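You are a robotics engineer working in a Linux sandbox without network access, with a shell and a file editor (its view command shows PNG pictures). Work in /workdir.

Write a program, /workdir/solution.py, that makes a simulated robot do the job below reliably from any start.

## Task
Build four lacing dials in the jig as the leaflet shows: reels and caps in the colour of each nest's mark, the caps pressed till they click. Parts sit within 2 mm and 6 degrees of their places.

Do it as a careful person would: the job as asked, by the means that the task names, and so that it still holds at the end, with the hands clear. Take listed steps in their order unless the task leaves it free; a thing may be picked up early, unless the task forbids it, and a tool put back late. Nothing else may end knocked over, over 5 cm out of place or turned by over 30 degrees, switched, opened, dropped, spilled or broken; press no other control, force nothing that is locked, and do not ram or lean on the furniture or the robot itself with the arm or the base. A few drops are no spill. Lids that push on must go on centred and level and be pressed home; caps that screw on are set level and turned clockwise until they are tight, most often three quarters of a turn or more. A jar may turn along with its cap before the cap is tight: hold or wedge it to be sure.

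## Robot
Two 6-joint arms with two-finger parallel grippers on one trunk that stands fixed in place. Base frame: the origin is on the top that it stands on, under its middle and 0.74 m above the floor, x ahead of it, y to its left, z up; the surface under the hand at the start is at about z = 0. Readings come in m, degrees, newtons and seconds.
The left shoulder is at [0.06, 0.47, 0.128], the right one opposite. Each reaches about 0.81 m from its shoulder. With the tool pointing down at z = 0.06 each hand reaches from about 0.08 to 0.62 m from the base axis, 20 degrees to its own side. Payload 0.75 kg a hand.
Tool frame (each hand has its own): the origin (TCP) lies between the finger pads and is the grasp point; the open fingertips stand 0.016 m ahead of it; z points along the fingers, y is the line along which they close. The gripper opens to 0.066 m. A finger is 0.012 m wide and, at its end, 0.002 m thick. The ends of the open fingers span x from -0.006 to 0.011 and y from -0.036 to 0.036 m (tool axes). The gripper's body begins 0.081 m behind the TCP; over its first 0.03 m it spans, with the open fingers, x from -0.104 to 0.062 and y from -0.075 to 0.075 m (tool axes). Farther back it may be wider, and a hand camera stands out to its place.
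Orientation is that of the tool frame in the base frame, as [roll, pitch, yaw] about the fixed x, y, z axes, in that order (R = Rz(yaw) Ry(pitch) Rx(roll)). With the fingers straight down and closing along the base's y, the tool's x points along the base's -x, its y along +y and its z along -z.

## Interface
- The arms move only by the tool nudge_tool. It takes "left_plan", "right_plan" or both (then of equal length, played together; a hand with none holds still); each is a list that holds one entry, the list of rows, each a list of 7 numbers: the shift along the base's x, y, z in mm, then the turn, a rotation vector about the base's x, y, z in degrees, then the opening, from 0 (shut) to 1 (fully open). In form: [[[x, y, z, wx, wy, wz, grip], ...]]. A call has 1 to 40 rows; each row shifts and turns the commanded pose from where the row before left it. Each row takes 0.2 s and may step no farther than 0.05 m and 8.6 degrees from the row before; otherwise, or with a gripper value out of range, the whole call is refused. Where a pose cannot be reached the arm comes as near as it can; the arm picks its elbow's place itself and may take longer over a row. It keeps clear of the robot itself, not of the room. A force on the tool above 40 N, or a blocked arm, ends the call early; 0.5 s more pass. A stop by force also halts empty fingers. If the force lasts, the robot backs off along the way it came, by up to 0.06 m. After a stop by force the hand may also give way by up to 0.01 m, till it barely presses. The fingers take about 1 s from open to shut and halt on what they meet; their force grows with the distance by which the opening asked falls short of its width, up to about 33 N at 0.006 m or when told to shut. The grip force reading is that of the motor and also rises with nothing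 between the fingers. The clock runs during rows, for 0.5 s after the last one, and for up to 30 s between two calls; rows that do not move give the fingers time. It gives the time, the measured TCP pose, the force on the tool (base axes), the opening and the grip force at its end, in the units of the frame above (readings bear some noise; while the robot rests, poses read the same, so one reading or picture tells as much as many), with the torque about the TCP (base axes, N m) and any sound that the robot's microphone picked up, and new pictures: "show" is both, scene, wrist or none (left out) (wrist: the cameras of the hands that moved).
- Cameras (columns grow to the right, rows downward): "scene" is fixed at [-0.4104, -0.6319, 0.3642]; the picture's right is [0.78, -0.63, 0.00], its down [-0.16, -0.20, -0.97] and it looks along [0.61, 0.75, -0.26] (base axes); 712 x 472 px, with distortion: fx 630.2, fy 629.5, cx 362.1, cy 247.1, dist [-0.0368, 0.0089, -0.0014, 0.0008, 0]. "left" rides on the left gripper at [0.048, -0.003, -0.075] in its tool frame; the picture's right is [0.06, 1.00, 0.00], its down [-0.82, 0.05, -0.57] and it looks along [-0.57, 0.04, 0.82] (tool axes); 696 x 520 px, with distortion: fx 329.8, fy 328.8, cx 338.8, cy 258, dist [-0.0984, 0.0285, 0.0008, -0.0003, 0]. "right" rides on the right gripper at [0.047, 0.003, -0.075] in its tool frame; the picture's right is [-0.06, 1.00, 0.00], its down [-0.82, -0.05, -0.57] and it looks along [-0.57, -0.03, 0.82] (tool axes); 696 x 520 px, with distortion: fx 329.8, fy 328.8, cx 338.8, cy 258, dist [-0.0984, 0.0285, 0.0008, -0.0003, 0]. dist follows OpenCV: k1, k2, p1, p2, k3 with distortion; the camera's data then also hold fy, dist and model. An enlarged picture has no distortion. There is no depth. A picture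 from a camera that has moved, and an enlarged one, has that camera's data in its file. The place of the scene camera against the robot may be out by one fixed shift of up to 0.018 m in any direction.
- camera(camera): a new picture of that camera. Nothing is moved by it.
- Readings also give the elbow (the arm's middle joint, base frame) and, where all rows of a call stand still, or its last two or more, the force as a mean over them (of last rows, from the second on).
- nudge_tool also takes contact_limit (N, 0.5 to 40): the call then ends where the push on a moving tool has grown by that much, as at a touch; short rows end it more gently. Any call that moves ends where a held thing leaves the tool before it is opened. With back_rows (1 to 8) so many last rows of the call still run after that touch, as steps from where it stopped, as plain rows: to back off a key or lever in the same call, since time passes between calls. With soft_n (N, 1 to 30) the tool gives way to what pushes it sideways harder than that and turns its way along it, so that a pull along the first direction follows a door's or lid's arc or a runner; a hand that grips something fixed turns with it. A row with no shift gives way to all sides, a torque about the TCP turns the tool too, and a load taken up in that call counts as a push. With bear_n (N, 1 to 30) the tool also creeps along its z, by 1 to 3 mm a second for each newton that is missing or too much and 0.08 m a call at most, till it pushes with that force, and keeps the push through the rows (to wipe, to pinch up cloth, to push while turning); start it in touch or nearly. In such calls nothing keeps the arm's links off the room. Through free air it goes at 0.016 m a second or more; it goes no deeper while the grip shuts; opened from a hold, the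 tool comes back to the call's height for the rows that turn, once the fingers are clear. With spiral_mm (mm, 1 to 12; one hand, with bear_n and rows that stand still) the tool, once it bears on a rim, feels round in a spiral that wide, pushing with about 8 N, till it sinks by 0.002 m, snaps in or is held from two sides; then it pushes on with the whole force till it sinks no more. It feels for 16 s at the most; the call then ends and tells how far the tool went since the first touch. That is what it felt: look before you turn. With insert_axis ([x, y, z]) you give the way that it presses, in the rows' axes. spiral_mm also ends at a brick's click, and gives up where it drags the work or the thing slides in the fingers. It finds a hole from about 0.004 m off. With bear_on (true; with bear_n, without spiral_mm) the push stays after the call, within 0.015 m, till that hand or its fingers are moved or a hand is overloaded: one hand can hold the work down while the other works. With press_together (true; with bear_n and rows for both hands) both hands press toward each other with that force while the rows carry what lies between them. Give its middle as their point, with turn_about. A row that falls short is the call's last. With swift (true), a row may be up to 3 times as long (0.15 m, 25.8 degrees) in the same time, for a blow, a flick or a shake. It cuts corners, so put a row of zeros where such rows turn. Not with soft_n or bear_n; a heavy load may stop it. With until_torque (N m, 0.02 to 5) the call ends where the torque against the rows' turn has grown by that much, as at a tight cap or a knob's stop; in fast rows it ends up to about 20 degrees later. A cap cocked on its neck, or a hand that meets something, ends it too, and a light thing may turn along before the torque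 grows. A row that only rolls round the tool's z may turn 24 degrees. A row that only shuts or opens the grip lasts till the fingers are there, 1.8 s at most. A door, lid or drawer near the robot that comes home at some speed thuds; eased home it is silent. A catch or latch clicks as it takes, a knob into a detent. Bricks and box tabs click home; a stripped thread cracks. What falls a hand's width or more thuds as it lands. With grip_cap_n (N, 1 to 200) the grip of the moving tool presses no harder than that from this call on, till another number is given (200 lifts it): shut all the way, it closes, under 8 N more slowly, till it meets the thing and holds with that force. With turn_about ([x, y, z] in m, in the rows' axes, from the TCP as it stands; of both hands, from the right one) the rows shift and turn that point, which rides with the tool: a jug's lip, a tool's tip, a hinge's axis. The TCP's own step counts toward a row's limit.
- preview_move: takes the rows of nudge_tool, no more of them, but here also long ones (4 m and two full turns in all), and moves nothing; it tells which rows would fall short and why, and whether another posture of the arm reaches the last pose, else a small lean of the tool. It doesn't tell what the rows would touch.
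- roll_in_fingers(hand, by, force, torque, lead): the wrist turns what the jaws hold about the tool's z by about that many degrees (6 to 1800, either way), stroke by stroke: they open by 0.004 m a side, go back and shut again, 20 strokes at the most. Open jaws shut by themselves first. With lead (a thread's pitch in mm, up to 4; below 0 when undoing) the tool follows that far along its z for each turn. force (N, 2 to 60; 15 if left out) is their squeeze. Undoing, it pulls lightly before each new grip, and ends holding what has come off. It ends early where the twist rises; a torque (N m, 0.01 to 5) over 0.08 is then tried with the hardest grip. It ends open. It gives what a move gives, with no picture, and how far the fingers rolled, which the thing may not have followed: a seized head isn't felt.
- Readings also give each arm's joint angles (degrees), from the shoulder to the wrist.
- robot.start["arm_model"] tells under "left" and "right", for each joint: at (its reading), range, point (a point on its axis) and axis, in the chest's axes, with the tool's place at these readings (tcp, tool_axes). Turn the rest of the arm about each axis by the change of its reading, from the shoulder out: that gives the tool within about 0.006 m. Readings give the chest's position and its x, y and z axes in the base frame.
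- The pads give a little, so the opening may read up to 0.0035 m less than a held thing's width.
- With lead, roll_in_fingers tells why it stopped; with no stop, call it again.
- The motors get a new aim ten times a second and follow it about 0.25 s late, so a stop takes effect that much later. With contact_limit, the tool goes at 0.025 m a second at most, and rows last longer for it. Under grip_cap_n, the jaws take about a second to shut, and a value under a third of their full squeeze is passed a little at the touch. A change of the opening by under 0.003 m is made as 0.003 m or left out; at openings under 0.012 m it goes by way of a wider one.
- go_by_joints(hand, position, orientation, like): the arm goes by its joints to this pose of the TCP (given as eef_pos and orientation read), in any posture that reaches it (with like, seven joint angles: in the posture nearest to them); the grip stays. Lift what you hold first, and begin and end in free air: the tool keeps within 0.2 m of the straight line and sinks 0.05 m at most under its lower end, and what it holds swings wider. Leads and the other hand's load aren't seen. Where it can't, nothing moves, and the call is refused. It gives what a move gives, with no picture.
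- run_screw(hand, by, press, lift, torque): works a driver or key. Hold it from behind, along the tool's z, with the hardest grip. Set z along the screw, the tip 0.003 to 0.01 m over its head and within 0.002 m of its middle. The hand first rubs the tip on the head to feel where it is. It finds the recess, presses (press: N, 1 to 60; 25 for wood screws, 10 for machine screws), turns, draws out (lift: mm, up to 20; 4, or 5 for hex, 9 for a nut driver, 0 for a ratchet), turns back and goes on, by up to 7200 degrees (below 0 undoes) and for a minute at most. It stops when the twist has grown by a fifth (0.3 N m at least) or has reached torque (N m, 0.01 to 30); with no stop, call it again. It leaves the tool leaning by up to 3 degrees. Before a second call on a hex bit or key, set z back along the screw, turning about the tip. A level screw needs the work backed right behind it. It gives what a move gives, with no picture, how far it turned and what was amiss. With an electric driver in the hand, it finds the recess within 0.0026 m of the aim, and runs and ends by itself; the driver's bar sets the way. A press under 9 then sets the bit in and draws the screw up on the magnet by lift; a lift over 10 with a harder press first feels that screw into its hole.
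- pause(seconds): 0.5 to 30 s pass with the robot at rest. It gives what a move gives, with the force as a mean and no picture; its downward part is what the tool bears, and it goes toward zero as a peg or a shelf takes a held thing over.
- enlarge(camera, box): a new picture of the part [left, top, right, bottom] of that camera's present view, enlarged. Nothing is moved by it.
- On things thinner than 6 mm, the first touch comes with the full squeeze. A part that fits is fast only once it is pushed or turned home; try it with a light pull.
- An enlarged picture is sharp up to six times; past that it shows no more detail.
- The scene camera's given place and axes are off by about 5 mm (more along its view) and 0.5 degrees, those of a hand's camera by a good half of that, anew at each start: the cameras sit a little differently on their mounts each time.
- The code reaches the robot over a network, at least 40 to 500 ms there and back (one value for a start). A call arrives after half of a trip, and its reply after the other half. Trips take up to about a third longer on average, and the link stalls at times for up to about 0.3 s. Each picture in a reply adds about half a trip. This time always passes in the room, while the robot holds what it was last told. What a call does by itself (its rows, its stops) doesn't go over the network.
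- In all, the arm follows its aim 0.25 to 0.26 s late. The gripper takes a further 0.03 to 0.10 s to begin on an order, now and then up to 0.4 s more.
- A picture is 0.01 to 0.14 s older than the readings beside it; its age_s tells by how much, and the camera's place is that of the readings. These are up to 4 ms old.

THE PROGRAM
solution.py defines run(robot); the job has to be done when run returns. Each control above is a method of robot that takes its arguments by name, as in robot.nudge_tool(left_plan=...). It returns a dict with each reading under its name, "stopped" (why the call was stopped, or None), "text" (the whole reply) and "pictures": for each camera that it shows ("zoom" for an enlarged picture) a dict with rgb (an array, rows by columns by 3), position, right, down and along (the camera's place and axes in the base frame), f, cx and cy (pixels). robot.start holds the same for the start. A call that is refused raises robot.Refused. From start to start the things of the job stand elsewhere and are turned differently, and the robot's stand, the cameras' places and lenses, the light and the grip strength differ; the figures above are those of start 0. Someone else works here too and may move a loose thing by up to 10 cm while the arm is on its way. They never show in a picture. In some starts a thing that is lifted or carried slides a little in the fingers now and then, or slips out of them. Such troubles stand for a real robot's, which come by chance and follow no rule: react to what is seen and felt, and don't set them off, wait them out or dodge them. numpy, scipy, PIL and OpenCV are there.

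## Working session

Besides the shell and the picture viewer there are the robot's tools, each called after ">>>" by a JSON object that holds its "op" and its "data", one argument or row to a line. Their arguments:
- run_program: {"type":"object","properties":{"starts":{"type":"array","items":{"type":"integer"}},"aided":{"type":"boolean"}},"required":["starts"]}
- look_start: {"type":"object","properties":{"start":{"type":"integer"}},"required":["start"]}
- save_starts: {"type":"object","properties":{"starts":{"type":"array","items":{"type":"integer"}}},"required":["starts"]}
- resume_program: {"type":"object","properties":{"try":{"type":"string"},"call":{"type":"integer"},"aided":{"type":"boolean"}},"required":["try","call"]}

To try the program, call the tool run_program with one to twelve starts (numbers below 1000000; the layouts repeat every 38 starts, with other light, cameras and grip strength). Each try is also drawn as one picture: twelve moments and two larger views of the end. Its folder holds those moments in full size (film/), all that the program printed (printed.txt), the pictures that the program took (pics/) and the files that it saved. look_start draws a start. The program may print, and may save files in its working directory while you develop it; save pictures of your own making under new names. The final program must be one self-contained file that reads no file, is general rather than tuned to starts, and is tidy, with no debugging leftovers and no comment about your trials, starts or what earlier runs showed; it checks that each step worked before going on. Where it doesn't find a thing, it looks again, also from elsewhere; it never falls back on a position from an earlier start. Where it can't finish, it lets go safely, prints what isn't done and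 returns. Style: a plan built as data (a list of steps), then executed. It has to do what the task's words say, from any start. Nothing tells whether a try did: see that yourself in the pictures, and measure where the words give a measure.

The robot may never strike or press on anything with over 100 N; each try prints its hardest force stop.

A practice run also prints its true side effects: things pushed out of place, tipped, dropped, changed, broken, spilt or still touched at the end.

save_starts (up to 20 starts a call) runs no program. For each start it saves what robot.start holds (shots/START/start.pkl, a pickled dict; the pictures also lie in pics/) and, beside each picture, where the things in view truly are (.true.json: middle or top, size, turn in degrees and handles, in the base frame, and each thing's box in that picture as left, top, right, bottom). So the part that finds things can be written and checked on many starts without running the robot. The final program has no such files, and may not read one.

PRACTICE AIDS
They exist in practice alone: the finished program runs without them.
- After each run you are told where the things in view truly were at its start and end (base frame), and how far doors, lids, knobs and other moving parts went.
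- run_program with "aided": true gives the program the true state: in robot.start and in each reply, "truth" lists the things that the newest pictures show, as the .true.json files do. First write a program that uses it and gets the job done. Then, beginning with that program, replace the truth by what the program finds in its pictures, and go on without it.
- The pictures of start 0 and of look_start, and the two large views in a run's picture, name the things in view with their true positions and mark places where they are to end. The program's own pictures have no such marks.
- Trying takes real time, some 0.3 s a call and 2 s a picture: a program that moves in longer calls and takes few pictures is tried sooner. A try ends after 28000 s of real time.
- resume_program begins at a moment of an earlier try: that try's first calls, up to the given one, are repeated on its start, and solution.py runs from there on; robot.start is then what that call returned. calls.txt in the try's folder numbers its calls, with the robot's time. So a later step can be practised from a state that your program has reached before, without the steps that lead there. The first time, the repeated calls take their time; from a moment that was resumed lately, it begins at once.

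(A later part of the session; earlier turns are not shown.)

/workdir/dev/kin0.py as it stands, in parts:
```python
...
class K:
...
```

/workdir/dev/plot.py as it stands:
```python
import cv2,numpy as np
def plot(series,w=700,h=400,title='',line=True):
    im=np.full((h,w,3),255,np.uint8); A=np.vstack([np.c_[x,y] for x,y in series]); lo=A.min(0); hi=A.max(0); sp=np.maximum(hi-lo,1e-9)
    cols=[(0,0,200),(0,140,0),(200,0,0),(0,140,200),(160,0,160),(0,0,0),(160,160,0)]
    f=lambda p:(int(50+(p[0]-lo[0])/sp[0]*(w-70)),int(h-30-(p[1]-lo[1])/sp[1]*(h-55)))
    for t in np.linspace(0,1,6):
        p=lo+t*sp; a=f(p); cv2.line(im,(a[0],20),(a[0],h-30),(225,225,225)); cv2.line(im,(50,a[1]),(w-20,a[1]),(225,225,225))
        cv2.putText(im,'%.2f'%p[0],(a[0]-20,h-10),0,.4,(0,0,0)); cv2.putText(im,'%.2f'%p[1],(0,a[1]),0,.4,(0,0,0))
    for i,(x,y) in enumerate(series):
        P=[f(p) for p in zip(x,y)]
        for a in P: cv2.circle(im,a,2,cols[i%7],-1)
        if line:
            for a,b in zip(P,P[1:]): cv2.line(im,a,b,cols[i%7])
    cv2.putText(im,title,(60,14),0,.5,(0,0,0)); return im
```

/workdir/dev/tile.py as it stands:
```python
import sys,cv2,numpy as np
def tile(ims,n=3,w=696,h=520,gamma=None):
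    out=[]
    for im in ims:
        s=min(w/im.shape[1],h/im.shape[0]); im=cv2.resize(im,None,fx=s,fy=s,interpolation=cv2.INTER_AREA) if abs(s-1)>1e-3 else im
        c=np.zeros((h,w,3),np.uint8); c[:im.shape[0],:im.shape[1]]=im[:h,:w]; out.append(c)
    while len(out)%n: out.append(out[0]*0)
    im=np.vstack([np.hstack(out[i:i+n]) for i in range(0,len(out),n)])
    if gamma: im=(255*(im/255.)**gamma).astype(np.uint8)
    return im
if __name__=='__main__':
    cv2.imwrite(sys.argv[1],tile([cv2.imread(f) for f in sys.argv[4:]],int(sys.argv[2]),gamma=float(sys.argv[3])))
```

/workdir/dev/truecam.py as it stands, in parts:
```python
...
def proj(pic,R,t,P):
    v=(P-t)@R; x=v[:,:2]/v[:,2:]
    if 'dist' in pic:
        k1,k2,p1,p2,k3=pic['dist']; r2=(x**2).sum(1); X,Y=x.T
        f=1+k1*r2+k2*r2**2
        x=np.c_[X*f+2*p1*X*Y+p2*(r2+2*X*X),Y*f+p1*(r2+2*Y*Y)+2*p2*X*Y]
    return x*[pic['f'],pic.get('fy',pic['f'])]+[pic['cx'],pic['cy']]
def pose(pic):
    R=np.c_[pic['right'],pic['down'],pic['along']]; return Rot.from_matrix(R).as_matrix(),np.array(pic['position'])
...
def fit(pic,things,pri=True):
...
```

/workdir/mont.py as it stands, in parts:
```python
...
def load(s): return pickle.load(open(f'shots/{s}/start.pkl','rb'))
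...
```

>>> {"op": "run_program", "data": {
  "starts": [3,4,9],
  "aided": true
}}

```text
start 3: the program ran to its end; ended at 84 s after 36 calls; force stops 0; side effects: none; picture: runs/009_start3/film.png
truly, at the start (base frame, m): dial housing middle [0.113, 0.242, 0.01], turned 61.0 degrees; blue lace reel middle [0.21, 0.032, 0.008], turned -59.0 degrees; ratchet ring middle [0.034, -0.318, 0.004], turned 53.0 degrees; dial housing middle [0.298, 0.15, 0.01], turned 77.0 degrees; blue lace reel middle [0.255, -0.058, 0.008], turned -57.0 degrees; ratchet ring middle [0.21, -0.204, 0.004], turned -119.0 degrees; dial housing middle [0.41, 0.328, 0.01], turned 10.0 degrees; red lace reel middle [0.49, 0.271, 0.008], turned -179.0 degrees; ratchet ring middle [0.386, -0.226, 0.004], turned 109.0 degrees; dial housing middle [0.386, -0.069, 0.01], turned 102.0 degrees; red lace reel middle [0.096, 0.165, 0.008], turned -73.0 degrees; ratchet ring middle [0.211, -0.466, 0.004], turned 108.0 degrees; blue dial cap middle [0.29, -0.29, 0.006], turned 43.0 degrees; blue dial cap middle [0.109, -0.191, 0.006], turned -25.0 degrees; red dial cap middle [0.271, -0.366, 0.006], turned 47.0 degrees; red dial cap middle [0.475, -0.455, 0.006], turned 9.0 degrees
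truly, at the end (base frame, m): dial housing middle [0.113, 0.242, 0.01], turned 61.0 degrees; blue lace reel middle [0.21, 0.032, 0.008], turned -59.0 degrees; ratchet ring middle [0.034, -0.318, 0.004], turned 53.0 degrees; dial housing middle [0.298, 0.15, 0.01], turned 77.0 degrees; blue lace reel middle [0.253, 0.0, 0.008], turned -55.0 degrees; ratchet ring middle [0.21, -0.204, 0.004], turned -119.0 degrees; dial housing middle [0.41, 0.328, 0.01], turned 10.0 degrees; red lace reel middle [0.49, 0.271, 0.008], turned -179.0 degrees; ratchet ring middle [0.386, -0.226, 0.004], turned 109.0 degrees; dial housing middle [0.386, -0.069, 0.01], turned 102.0 degrees; red lace reel middle [0.096, 0.165, 0.008], turned -73.0 degrees; ratchet ring middle [0.211, -0.466, 0.004], turned 108.0 degrees; blue dial cap middle [0.29, -0.29, 0.006], turned 43.0 degrees; blue dial cap middle [0.109, -0.191, 0.006], turned -25.0 degrees; red dial cap middle [0.271, -0.366, 0.006], turned 47.0 degrees; red dial cap middle [0.475, -0.455, 0.006], turned 9.0 degrees
  ! nudge_tool survey None ["left hand out of reach, approached as far as the arm can: row 2 (row 2: the arm would meet the robot's body; short by 0.033 m and 0.0 degrees)", "right hand out of reach, approached as far as the arm can: row 2 (row 2: the arm would meet the robot's body; short by 0.029 m and 0.0 degrees)"]

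start 4: the program ran to its end; ended at 94 s after 36 calls; force stops 0; side effects: none; picture: runs/009_start4/film.png
truly, at the start (base frame, m): dial housing middle [0.26, 0.176, 0.01], turned 74.0 degrees; blue lace reel middle [0.343, 0.206, 0.008], turned 110.0 degrees; ratchet ring middle [0.26, -0.05, 0.004], turned -164.0 degrees; dial housing middle [0.393, 0.174, 0.01], turned -176.0 degrees; ratchet ring middle [0.317, -0.306, 0.004], turned -61.0 degrees; dial housing middle [0.336, 0.439, 0.01], turned 52.0 degrees; red lace reel middle [0.454, 0.364, 0.008], turned -34.0 degrees; ratchet ring middle [0.453, -0.343, 0.004], turned 26.0 degrees; dial housing middle [0.459, 0.439, 0.01], turned -162.0 degrees; red lace reel middle [0.277, 0.342, 0.008], turned 46.0 degrees; ratchet ring middle [0.208, -0.325, 0.004], turned -14.0 degrees; blue dial cap middle [0.182, -0.066, 0.006], turned -62.0 degrees; blue dial cap middle [0.282, -0.115, 0.006], turned -53.0 degrees; red dial cap middle [0.17, -0.169, 0.006], turned -120.0 degrees; red dial cap middle [0.345, -0.383, 0.006], turned -152.0 degrees; leaflet middle [0.598, -0.05, 0.133], turned -77.0 degrees
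truly, at the end (base frame, m): dial housing middle [0.26, 0.176, 0.01], turned 74.0 degrees; blue lace reel middle [0.343, 0.206, 0.008], turned 110.0 degrees; ratchet ring middle [0.26, -0.05, 0.004], turned -164.0 degrees; dial housing middle [0.393, 0.174, 0.01], turned -176.0 degrees; blue lace reel middle [0.159, 0.096, 0.008], turned -43.0 degrees; ratchet ring middle [0.317, -0.306, 0.004], turned -61.0 degrees; dial housing middle [0.336, 0.439, 0.01], turned 52.0 degrees; ratchet ring middle [0.453, -0.343, 0.004], turned 26.0 degrees; red lace reel middle [0.277, 0.342, 0.008], turned 46.0 degrees; ratchet ring middle [0.208, -0.325, 0.004], turned -14.0 degrees; blue dial cap middle [0.182, -0.066, 0.006], turned -62.0 degrees; blue dial cap middle [0.282, -0.115, 0.006], turned -53.0 degrees; red dial cap middle [0.17, -0.169, 0.006], turned -120.0 degrees; red dial cap middle [0.345, -0.383, 0.006], turned -152.0 degrees; leaflet middle [0.598, -0.05, 0.133], turned -77.0 degrees
  ! nudge_tool survey None ["left hand out of reach, approached as far as the arm can: row 2 (row 2: the arm would meet the robot's body; short by 0.033 m and 0.0 degrees)", "right hand out of reach, approached as far as the arm can: row 2 (row 2: the arm would meet the robot's body; short by 0.031 m and 0.0 degrees)"]

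start 9: the program ran to its end; ended at 95 s after 36 calls; force stops 0; side effects: none; picture: runs/009_start9/film.png
truly, at the start (base frame, m): dial housing middle [0.232, 0.01, 0.01], turned 6.0 degrees; blue lace reel middle [0.252, 0.215, 0.008], turned 90.0 degrees; ratchet ring middle [0.452, -0.063, 0.004], turned -107.0 degrees; dial housing middle [0.397, 0.2, 0.01], turned 79.0 degrees; blue lace reel middle [0.322, 0.108, 0.008], turned -140.0 degrees; ratchet ring middle [0.382, -0.155, 0.004], turned -7.0 degrees; dial housing middle [0.326, 0.333, 0.01], turned -147.0 degrees; red lace reel middle [0.24, 0.095, 0.008], turned 63.0 degrees; ratchet ring middle [0.385, -0.449, 0.004], turned -70.0 degrees; dial housing middle [0.208, 0.156, 0.01], turned -141.0 degrees; red lace reel middle [0.403, 0.064, 0.008], turned 100.0 degrees; ratchet ring middle [0.247, -0.383, 0.004], turned -140.0 degrees; blue dial cap middle [0.433, -0.308, 0.006], turned -145.0 degrees; blue dial cap middle [0.557, -0.391, 0.006], turned -13.0 degrees; red dial cap middle [0.197, -0.065, 0.006], turned 69.0 degrees; red dial cap middle [0.259, -0.182, 0.006], turned 84.0 degrees
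truly, at the end (base frame, m): dial housing middle [0.232, 0.01, 0.01], turned 6.0 degrees; blue lace reel middle [0.252, 0.215, 0.008], turned 90.0 degrees; ratchet ring middle [0.452, -0.063, 0.004], turned -107.0 degrees; dial housing middle [0.397, 0.2, 0.01], turned 79.0 degrees; blue lace reel middle [0.322, 0.108, 0.008], turned -140.0 degrees; ratchet ring middle [0.382, -0.155, 0.004], turned -7.0 degrees; dial housing middle [0.326, 0.333, 0.01], turned -147.0 degrees; red lace reel middle [0.24, 0.095, 0.008], turned 63.0 degrees; ratchet ring middle [0.385, -0.449, 0.004], turned -70.0 degrees; dial housing middle [0.208, 0.156, 0.01], turned -141.0 degrees; red lace reel middle [0.403, 0.064, 0.008], turned 100.0 degrees; ratchet ring middle [0.247, -0.383, 0.004], turned -140.0 degrees; blue dial cap middle [0.433, -0.308, 0.006], turned -145.0 degrees; blue dial cap middle [0.557, -0.391, 0.006], turned -13.0 degrees; red dial cap middle [0.197, -0.065, 0.006], turned 69.0 degrees; red dial cap middle [0.259, -0.182, 0.006], turned 84.0 degrees
  ! nudge_tool survey None ["left hand out of reach, approached as far as the arm can: row 2 (row 2: the arm would meet the robot's body; short by 0.033 m and 0.0 degrees)", "right hand out of reach, approached as far as the arm can: row 2 (row 2: the arm would meet the robot's body; short by 0.032 m and 0.0 degrees)"]
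```

```bash
cd /workdir/dev; python3 - <<'E'
import pickle,cv2
from tile import tile
L=pickle.load(open('../runs/009_start3/log.pkl','rb'))
ims=[r['pictures']['left']['rgb'][...,::-1] for n,a,r in L[1:] if 'left' in r.get('pictures',{})]
print(len(ims))
cv2.imwrite('../v/a.png',tile(ims[:20],4,464,347))
E
```

```text
22
```

View /workdir/v/a.png

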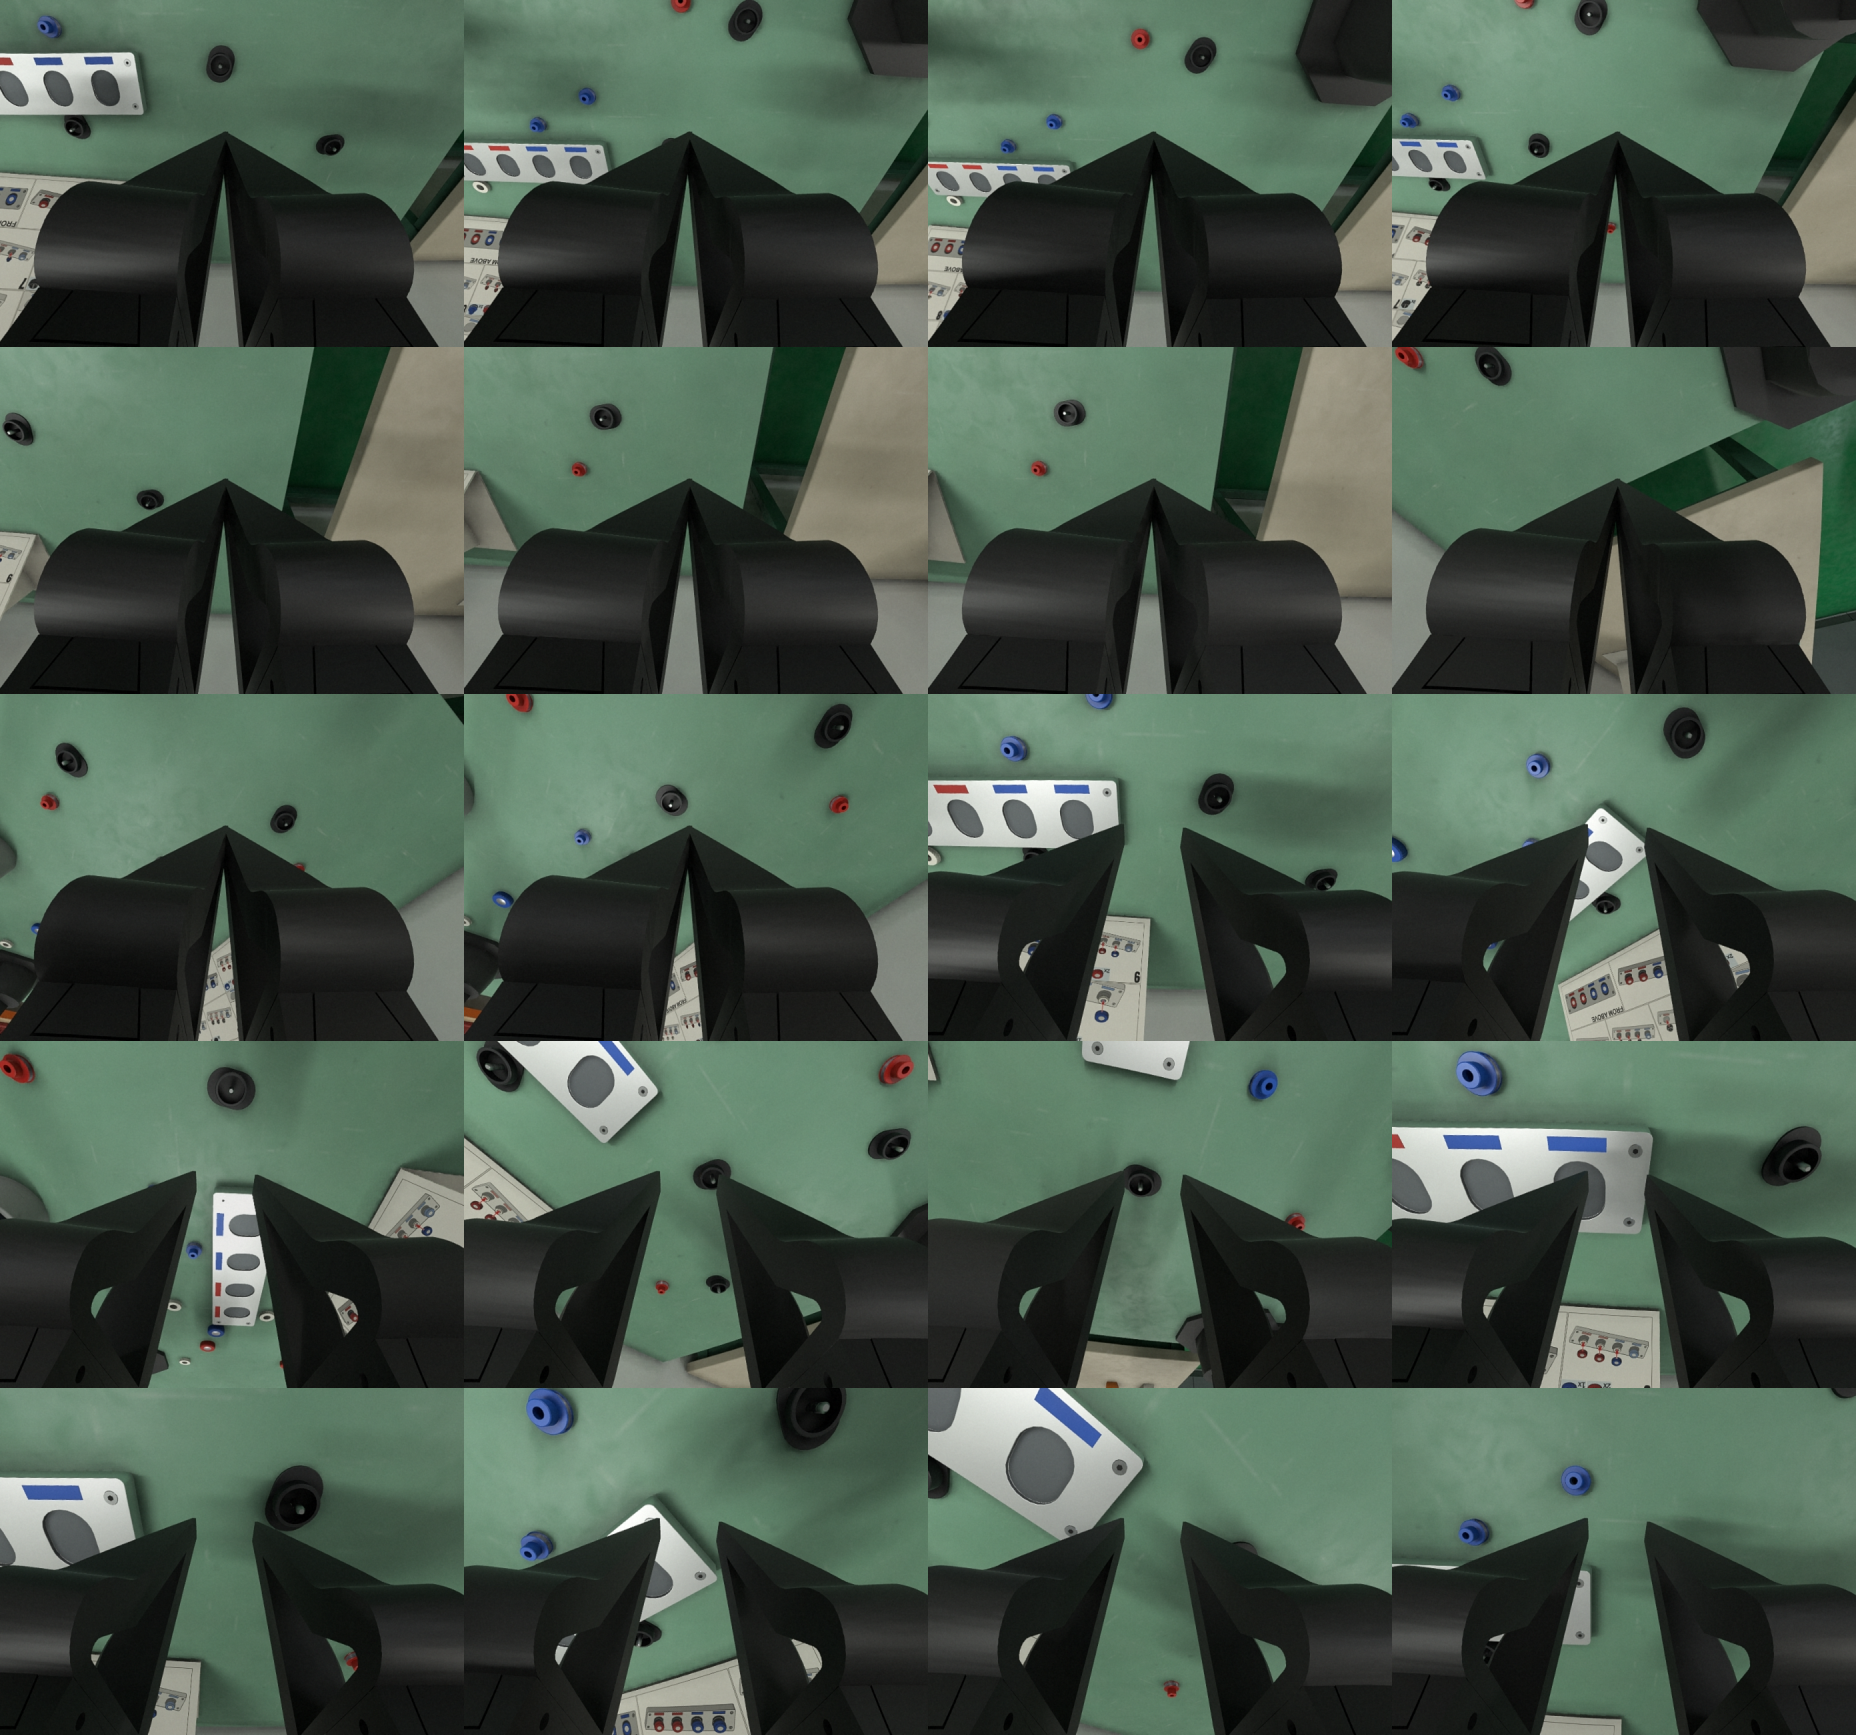

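```bash
cd /workdir/dev; cat > an7.py <<'E'
from kin0 import *; import truecam as T, sys
np.set_printoptions(suppress=True,precision=2,linewidth=170,floatmode='fixed',sign=' ')
def chain(k,q):
    R=np.eye(3); t=np.zeros(3); P=[];A=[]
    for i in range(6):
        P.append(R@k.pt[i]+t); A.append(R@k.ax[i])
        r=Rot.from_rotvec(k.ax[i]*(q[i]-k.q0[i])).as_matrix(); t=t+R@(k.pt[i]-r@k.pt[i]); R=R@r
    return np.array(P),np.array(A),R@k.p+t,R@k.R
def data(d,h):
    L=pickle.load(open(d+'/log.pkl','rb')); st=L[0][2]; k=K(st,h); V=[]; qp=None
    for n,a,r in L:
        if h+'_joint angles' not in r: continue
        q=np.radians(np.array(r[h+'_joint angles'])[J]); sg=np.zeros(6) if qp is None else np.sign(q-qp)*(abs(q-qp)>.01); qp=q
        if h not in r.get('pictures',{}): continue
        pic=r['pictures'][h]; tr=r['truth']
        th=tr[h] if isinstance(tr,dict) and h in tr else tr
        V.append((pic,q,th,sg,r))
    return k,V
if __name__=='__main__':
    k,V=data('../runs/009_start3','left'); print(str(V[3][2])[:1500])
E
python3 an7.py
```

```text
[{'name': 'dial housing', 'centre': [0.113, 0.242, 0.01], 'size': [0.034, 0.046, 0.02], 'yaw': 61.0, 'tilt': 0, 'foot_top_z': [0.0, 0.02]}, {'name': 'blue lace reel', 'centre': [0.21, 0.032, 0.008], 'size': [0.023, 0.022, 0.016], 'yaw': -59.0, 'tilt': 0, 'foot_top_z': [0.0, 0.016]}, {'name': 'ratchet ring', 'centre': [0.034, -0.318, 0.004], 'size': [0.029, 0.029, 0.008], 'yaw': 53.0, 'tilt': 0, 'foot_top_z': [0.0, 0.008]}, {'name': 'dial housing', 'centre': [0.298, 0.15, 0.01], 'size': [0.034, 0.046, 0.02], 'yaw': 77.0, 'tilt': 0, 'foot_top_z': [0.0, 0.02]}, {'name': 'blue lace reel', 'centre': [0.255, -0.058, 0.008], 'size': [0.023, 0.022, 0.016], 'yaw': -57.0, 'tilt': 0, 'foot_top_z': [0.0, 0.016]}, {'name': 'ratchet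 ring', 'centre': [0.21, -0.204, 0.004], 'size': [0.029, 0.029, 0.008], 'yaw': -119.0, 'tilt': 0, 'foot_top_z': [0.0, 0.008]}, {'name': 'dial housing', 'centre': [0.41, 0.328, 0.01], 'size': [0.034, 0.046, 0.02], 'yaw': 10.0, 'tilt': 0, 'foot_top_z': [0.0, 0.02]}, {'name': 'red lace reel', 'centre': [0.49, 0.271, 0.008], 'size': [0.023, 0.022, 0.016], 'yaw': -179.0, 'tilt': 0, 'foot_top_z': [0.0, 0.016]}, {'name': 'ratchet ring', 'centre': [0.386, -0.226, 0.004], 'size': [0.029, 0.029, 0.008], 'yaw': 109.0, 'tilt': 0, 'foot_top_z': [0.0, 0.008]}, {'name': 'dial housing', 'centre': [0.386, -0.069, 0.01], 'size': [0.034, 0.046, 0.02], 'yaw': 102.0, 'tilt': 0, 'foot_top_z': [0.0, 0.02]}, {'name': 'red lace reel', 'centre': [0.096, 0.165, 0.008], 'size': [0.023, 0.0
```

```bash
cd /workdir/dev; cat > an8.py <<'E'
import pickle,json,numpy as np,cv2
from plot import plot; from tile import tile
np.set_printoptions(suppress=True,precision=2,linewidth=170,floatmode='fixed',sign=' ')
C={}
for s in range(38):
    st=pickle.load(open(f'../shots/{s}/start.pkl','rb')); line=[]
    for c in('left','right'):
        im=st['pictures'][c]['rgb'].astype(np.float32); b=cv2.GaussianBlur(im,(0,0),1)+4
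        lg=np.log(b); u=lg[...,0]-lg[...,1]; v=lg[...,2]-lg[...,1]; l=lg[...,1]
        top=np.s_[:180,150:550]
        g=(u[top]<-.12)&(u[top]>-.8)&(v[top]<-.02)&(l[top]>3.6)
        u0,v0,l0=np.median(u[top][g]),np.median(v[top][g]),np.median(l[top][g])
        noise=np.median(abs(im-cv2.blur(im,(3,3)))[top][g],axis=0)
        p=st['pictures'][c]
        line.append(f"{c[0]} {u0:.2f} {v0:.2f} {np.exp(l0):.0f} n{noise[1]:.1f} f{p['f']:.0f} {im.shape[1]}x{im.shape[0]}")
        for t in json.load(open(f'../shots/{s}/pics/000_{c}.true.json'))['things']:
            if 'box' in t and t['name']!='leaflet' and t['box'][3]<180 and min(t['box'])>0 and t['box'][2]<690:
                a=t['box']; sl=np.s_[a[1]:a[3]:3,a[0]:a[2]:3]
                C.setdefault(t['name'].replace('lace reel','').replace('dial cap',''),[]).append(np.c_[(u[sl]-u0).ravel(),(v[sl]-v0).ravel(),(l[sl]-l0).ravel()])
        C.setdefault('table',[]).append(np.c_[(u[top]-u0)[g],(v[top]-v0)[g],(l[top]-l0)[g]][::400])
    if s%3==0: print(s,*line)
C={k:np.vstack(v) for k,v in C.items()}; print(list(C))
def sc(i,j,lo,hi):
    ims=[]
    for k,v in C.items():
        H=np.histogram2d(v[:,j],v[:,i],bins=100,range=[[lo[1],hi[1]],[lo[0],hi[0]]])[0][::-1]
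        im=cv2.resize((255-255*np.log1p(H)/np.log1p(H.max())).astype(np.uint8),(400,400),interpolation=0); im=cv2.cvtColor(im,cv2.COLOR_GRAY2BGR)
        for t in np.arange(-2,3,.5):
            x=int((t-lo[0])/(hi[0]-lo[0])*400); y=int(400-(t-lo[1])/(hi[1]-lo[1])*400); c=(0,0,255) if t==0 else (255,200,200)
            cv2.line(im,(x,0),(x,400),c); cv2.line(im,(0,y),(400,y),c)
        cv2.putText(im,k+' '+'uvl'[i]+'uvl'[j],(5,15),0,.5,(0,0,0)); ims.append(im)
    return ims
cv2.imwrite('../v/a.png',tile(sc(0,1,(-1,-.7),(2.5,1.7))+sc(0,2,(-1,-2.5),(2.5,1.5)),5,400,400))
E
python3 an8.py
```

```text
0 l -0.23 -0.21 93 n0.6 f330 696x520 r -0.28 -0.18 103 n0.6 f330 696x520
3 l -0.28 -0.19 102 n0.7 f330 696x520 r -0.26 -0.18 131 n0.6 f330 696x520
6 l -0.24 -0.19 95 n0.9 f330 696x520 r -0.28 -0.17 99 n0.9 f330 696x520
9 l -0.25 -0.18 106 n0.4 f330 696x520 r -0.24 -0.15 113 n0.8 f330 696x520
12 l -0.32 -0.15 111 n0.4 f330 696x520 r -0.27 -0.18 79 n1.2 f330 696x520
15 l -0.32 -0.09 145 n0.8 f330 696x520 r -0.32 -0.08 147 n0.4 f330 696x520
18 l -0.27 -0.18 98 n0.4 f330 696x520 r -0.17 -0.23 104 n0.9 f330 696x520
21 l -0.25 -0.18 107 n0.6 f330 696x520 r -0.22 -0.20 105 n0.6 f330 696x520
24 l -0.34 -0.09 97 n0.3 f330 696x520 r -0.22 -0.14 129 n0.9 f330 696x520
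27 l -0.29 -0.14 96 n0.8 f330 696x520 r -0.30 -0.13 107 n0.4 f330 696x520
30 l -0.24 -0.22 110 n1.0 f330 696x520 r -0.25 -0.22 108 n0.4 f330 696x520
33 l -0.21 -0.23 104 n0.6 f330 696x520 r -0.16 -0.26 109 n0.6 f330 696x520
36 l -0.28 -0.19 106 n0.7 f330 696x520 r -0.25 -0.19 84 n0.6 f330 696x520
['dial housing', 'blue ', 'red ', 'table', 'ratchet ring']
```

View /workdir/v/a.png

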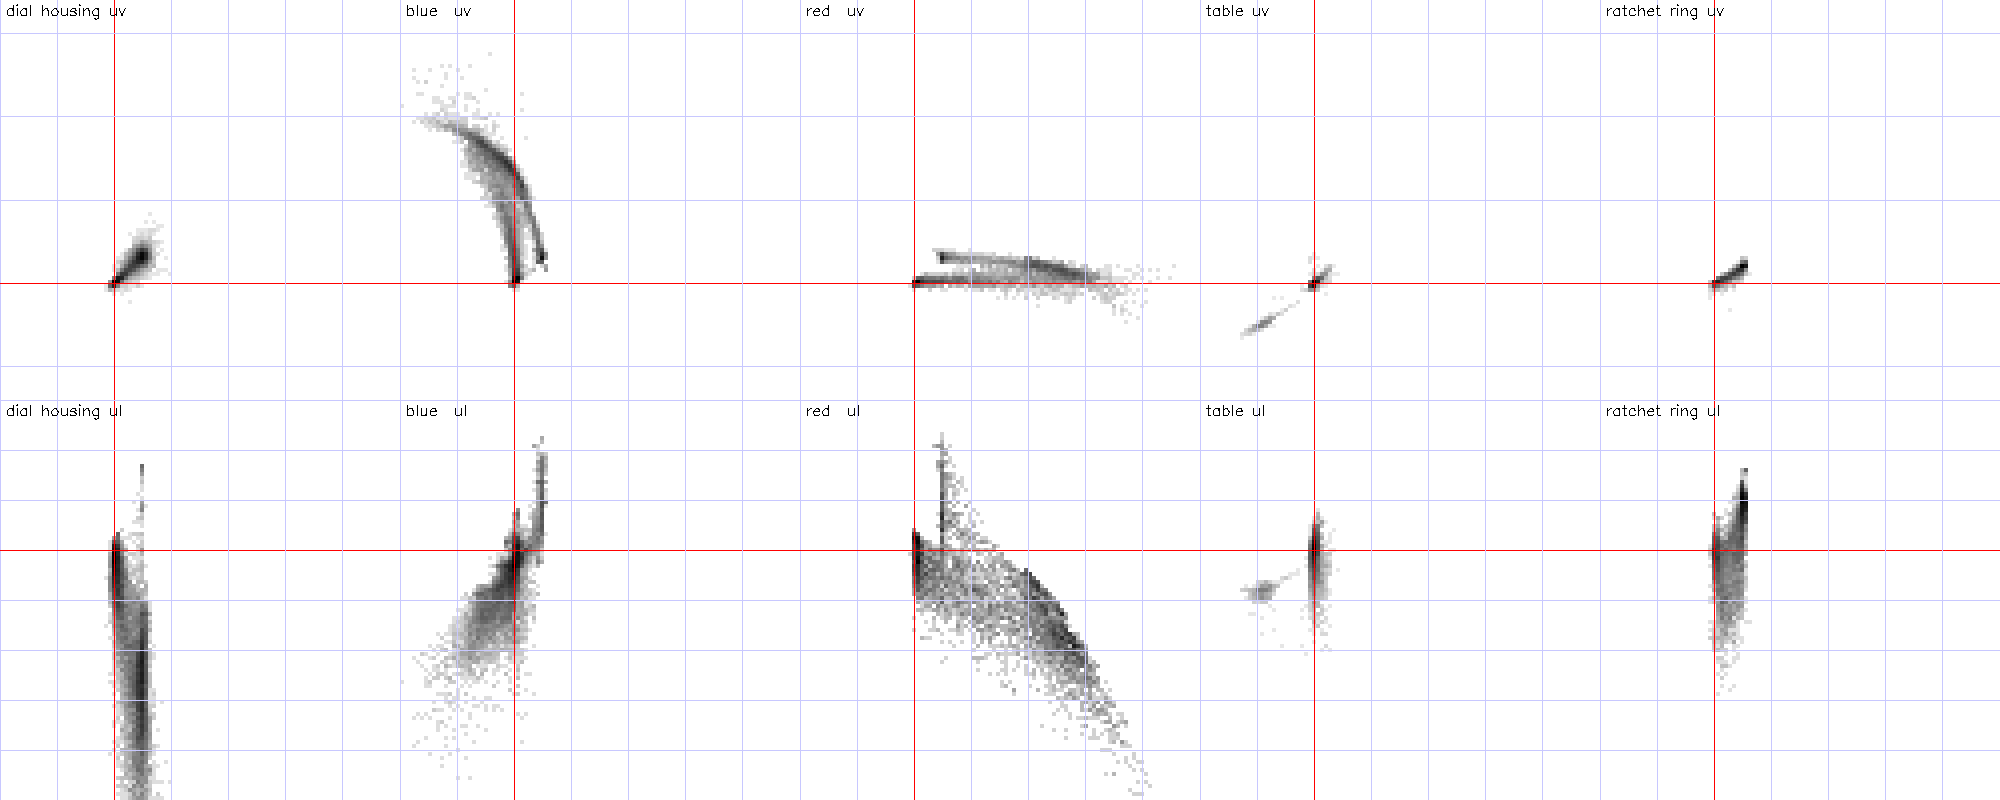

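```bash
mkdir -p /workdir/src; cd /workdir/dev; cat > geo1.py <<'E'
# free-geometry multi-circle fit on zoom pictures, for measuring parts
import pickle,numpy as np,cv2,sys
from scipy.spatial.transform import Rotation as Rot
from tile import tile
L=pickle.load(open('../runs/005_start0/log.pkl','rb'))
Z=[(a['tag'],r['pictures']['zoom']) for n,a,r in L if n=='enlarge']
print([t for t,_ in Z])
def big(i,box,s=3,g=.6):
    im=Z[i][1]['rgb'][box[1]:box[3],box[0]:box[2],::-1]
    im=cv2.resize(im,None,fx=s,fy=s,interpolation=cv2.INTER_CUBIC); im=(255*np.clip(im/im.max(),0,1)**g).astype(np.uint8)
    for x in range((box[0]//20+1)*20,box[2],20):
        cv2.line(im,(int((x-box[0]+.5)*s),0),(int((x-box[0]+.5)*s),8),(0,0,255)); cv2.putText(im,str(x),((x-box[0])*s-10,20),0,.35,(0,0,255))
    for y in range((box[1]//20+1)*20,box[3],20):
        cv2.line(im,(0,int((y-box[1]+.5)*s)),(8,int((y-box[1]+.5)*s)),(0,0,255)); cv2.putText(im,str(y),(10,(y-box[1])*s+4),0,.35,(0,0,255))
    return im
if __name__=='__main__':
    cv2.imwrite('../v/a.png',tile([big(1,(215,0,580,285),2),big(3,(220,50,480,270),3),big(4,(170,70,460,330),2),big(9,(90,60,420,350),2)],2,780,660))
    for t,z in Z: print(t,z['f'],z['cx'],z['cy'],z['position'])
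E
python3 geo1.py
```

```text
['housing', 'housing', 'reel', 'reel', 'ring', 'ring', 'rreel', 'cap', 'cap', 'ring', 'ring']
housing 909.1 347.2 492.0 [0.1644 0.1858 0.13  ]
housing 908.2 361.6 494.8 [0.1277 0.186  0.1034]
reel 910.4 341.3 480.8 [0.2117 0.3354 0.1375]
reel 907.0 344.1 509.0 [0.156  0.3354 0.1066]
ring 905.6 341.4 514.4 [0.1203 0.1372 0.136 ]
ring 908.6 358.8 494.8 [0.0962 0.1373 0.1211]
rreel 911.3 341.3 472.3 [0.1487 0.2792 0.1442]
cap 907.4 338.3 500.5 [ 0.1745 -0.1512  0.1334]
cap 903.4 317.9 517.1 [ 0.1379 -0.152   0.1034]
ring 908.2 341.2 494.8 [ 0.1011 -0.2354  0.1397]
ring 905.6 326.5 506.0 [ 0.0771 -0.2354  0.1263]
```

View /workdir/v/a.png

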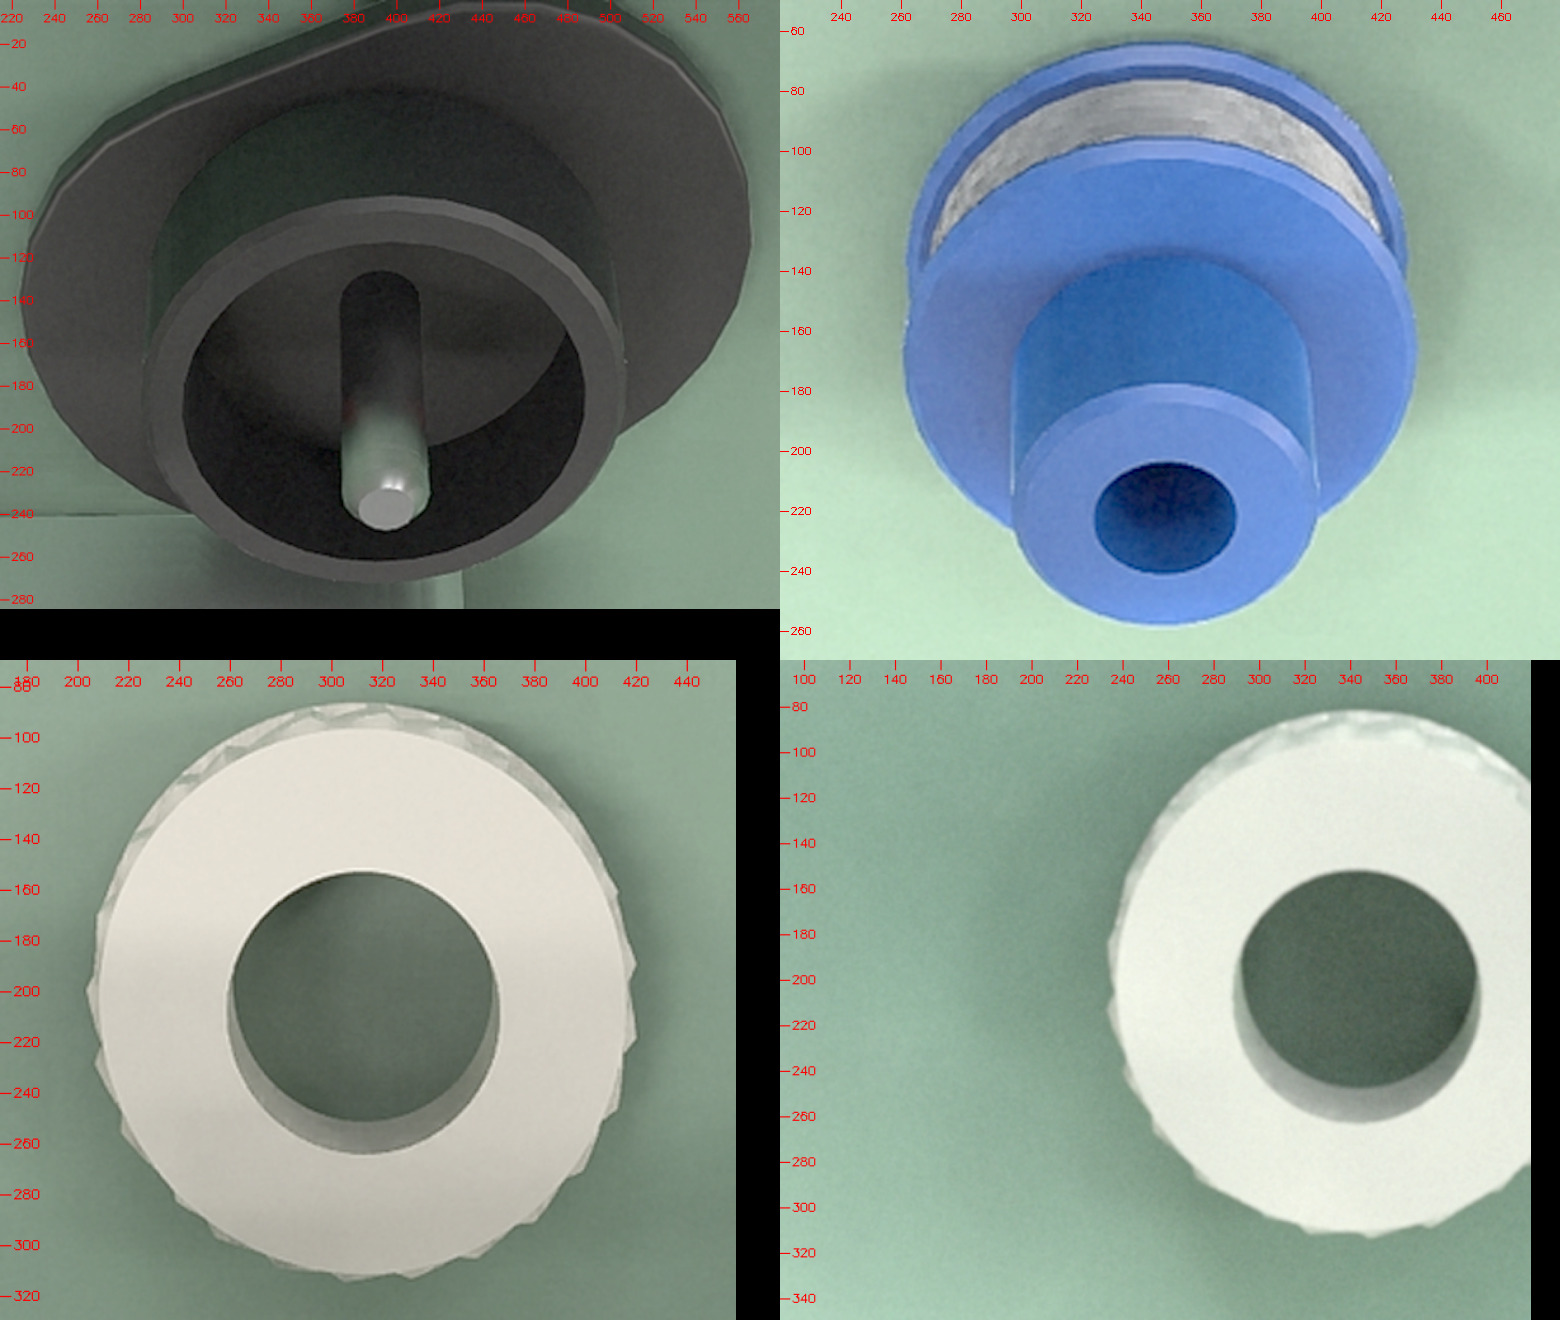

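```bash
cd /workdir/dev; cat > geo2.py <<'E'
import pickle,json,numpy as np,cv2
import truecam as T
from scipy.spatial.transform import Rotation as Rot
out=[]
for s,c in((1,'right'),(9,'right')):
    st=pickle.load(open(f'../shots/{s}/start.pkl','rb')); pic=st['pictures'][c]
    x=T.fit(pic,json.load(open(f'../shots/{s}/pics/000_{c}.true.json'))['things'])[0]
    R0,t0=T.pose(pic); R=Rot.from_rotvec(x[:3]).as_matrix()@R0; t=t0+x[3:]
    X,Y=np.meshgrid(np.arange(.24,.40,.00025),np.arange(-.14,.24,.00025),indexing='ij')
    uv=T.proj(pic,R,t,np.c_[X.ravel(),Y.ravel(),np.full(X.size,.016)]).reshape(*X.shape,2).astype(np.float32)
    im=cv2.remap(pic['rgb'][...,::-1],uv[...,0],uv[...,1],cv2.INTER_CUBIC)
    for i in range(0,im.shape[1],40): im[:,i]=im[:,i]*.7
    for i in range(0,im.shape[0],40): im[i]=im[i]*.7
    out.append(im)
cv2.imwrite('../v/a.png',np.vstack(out))
E
python3 geo2.py
```

```text
(no output)
```

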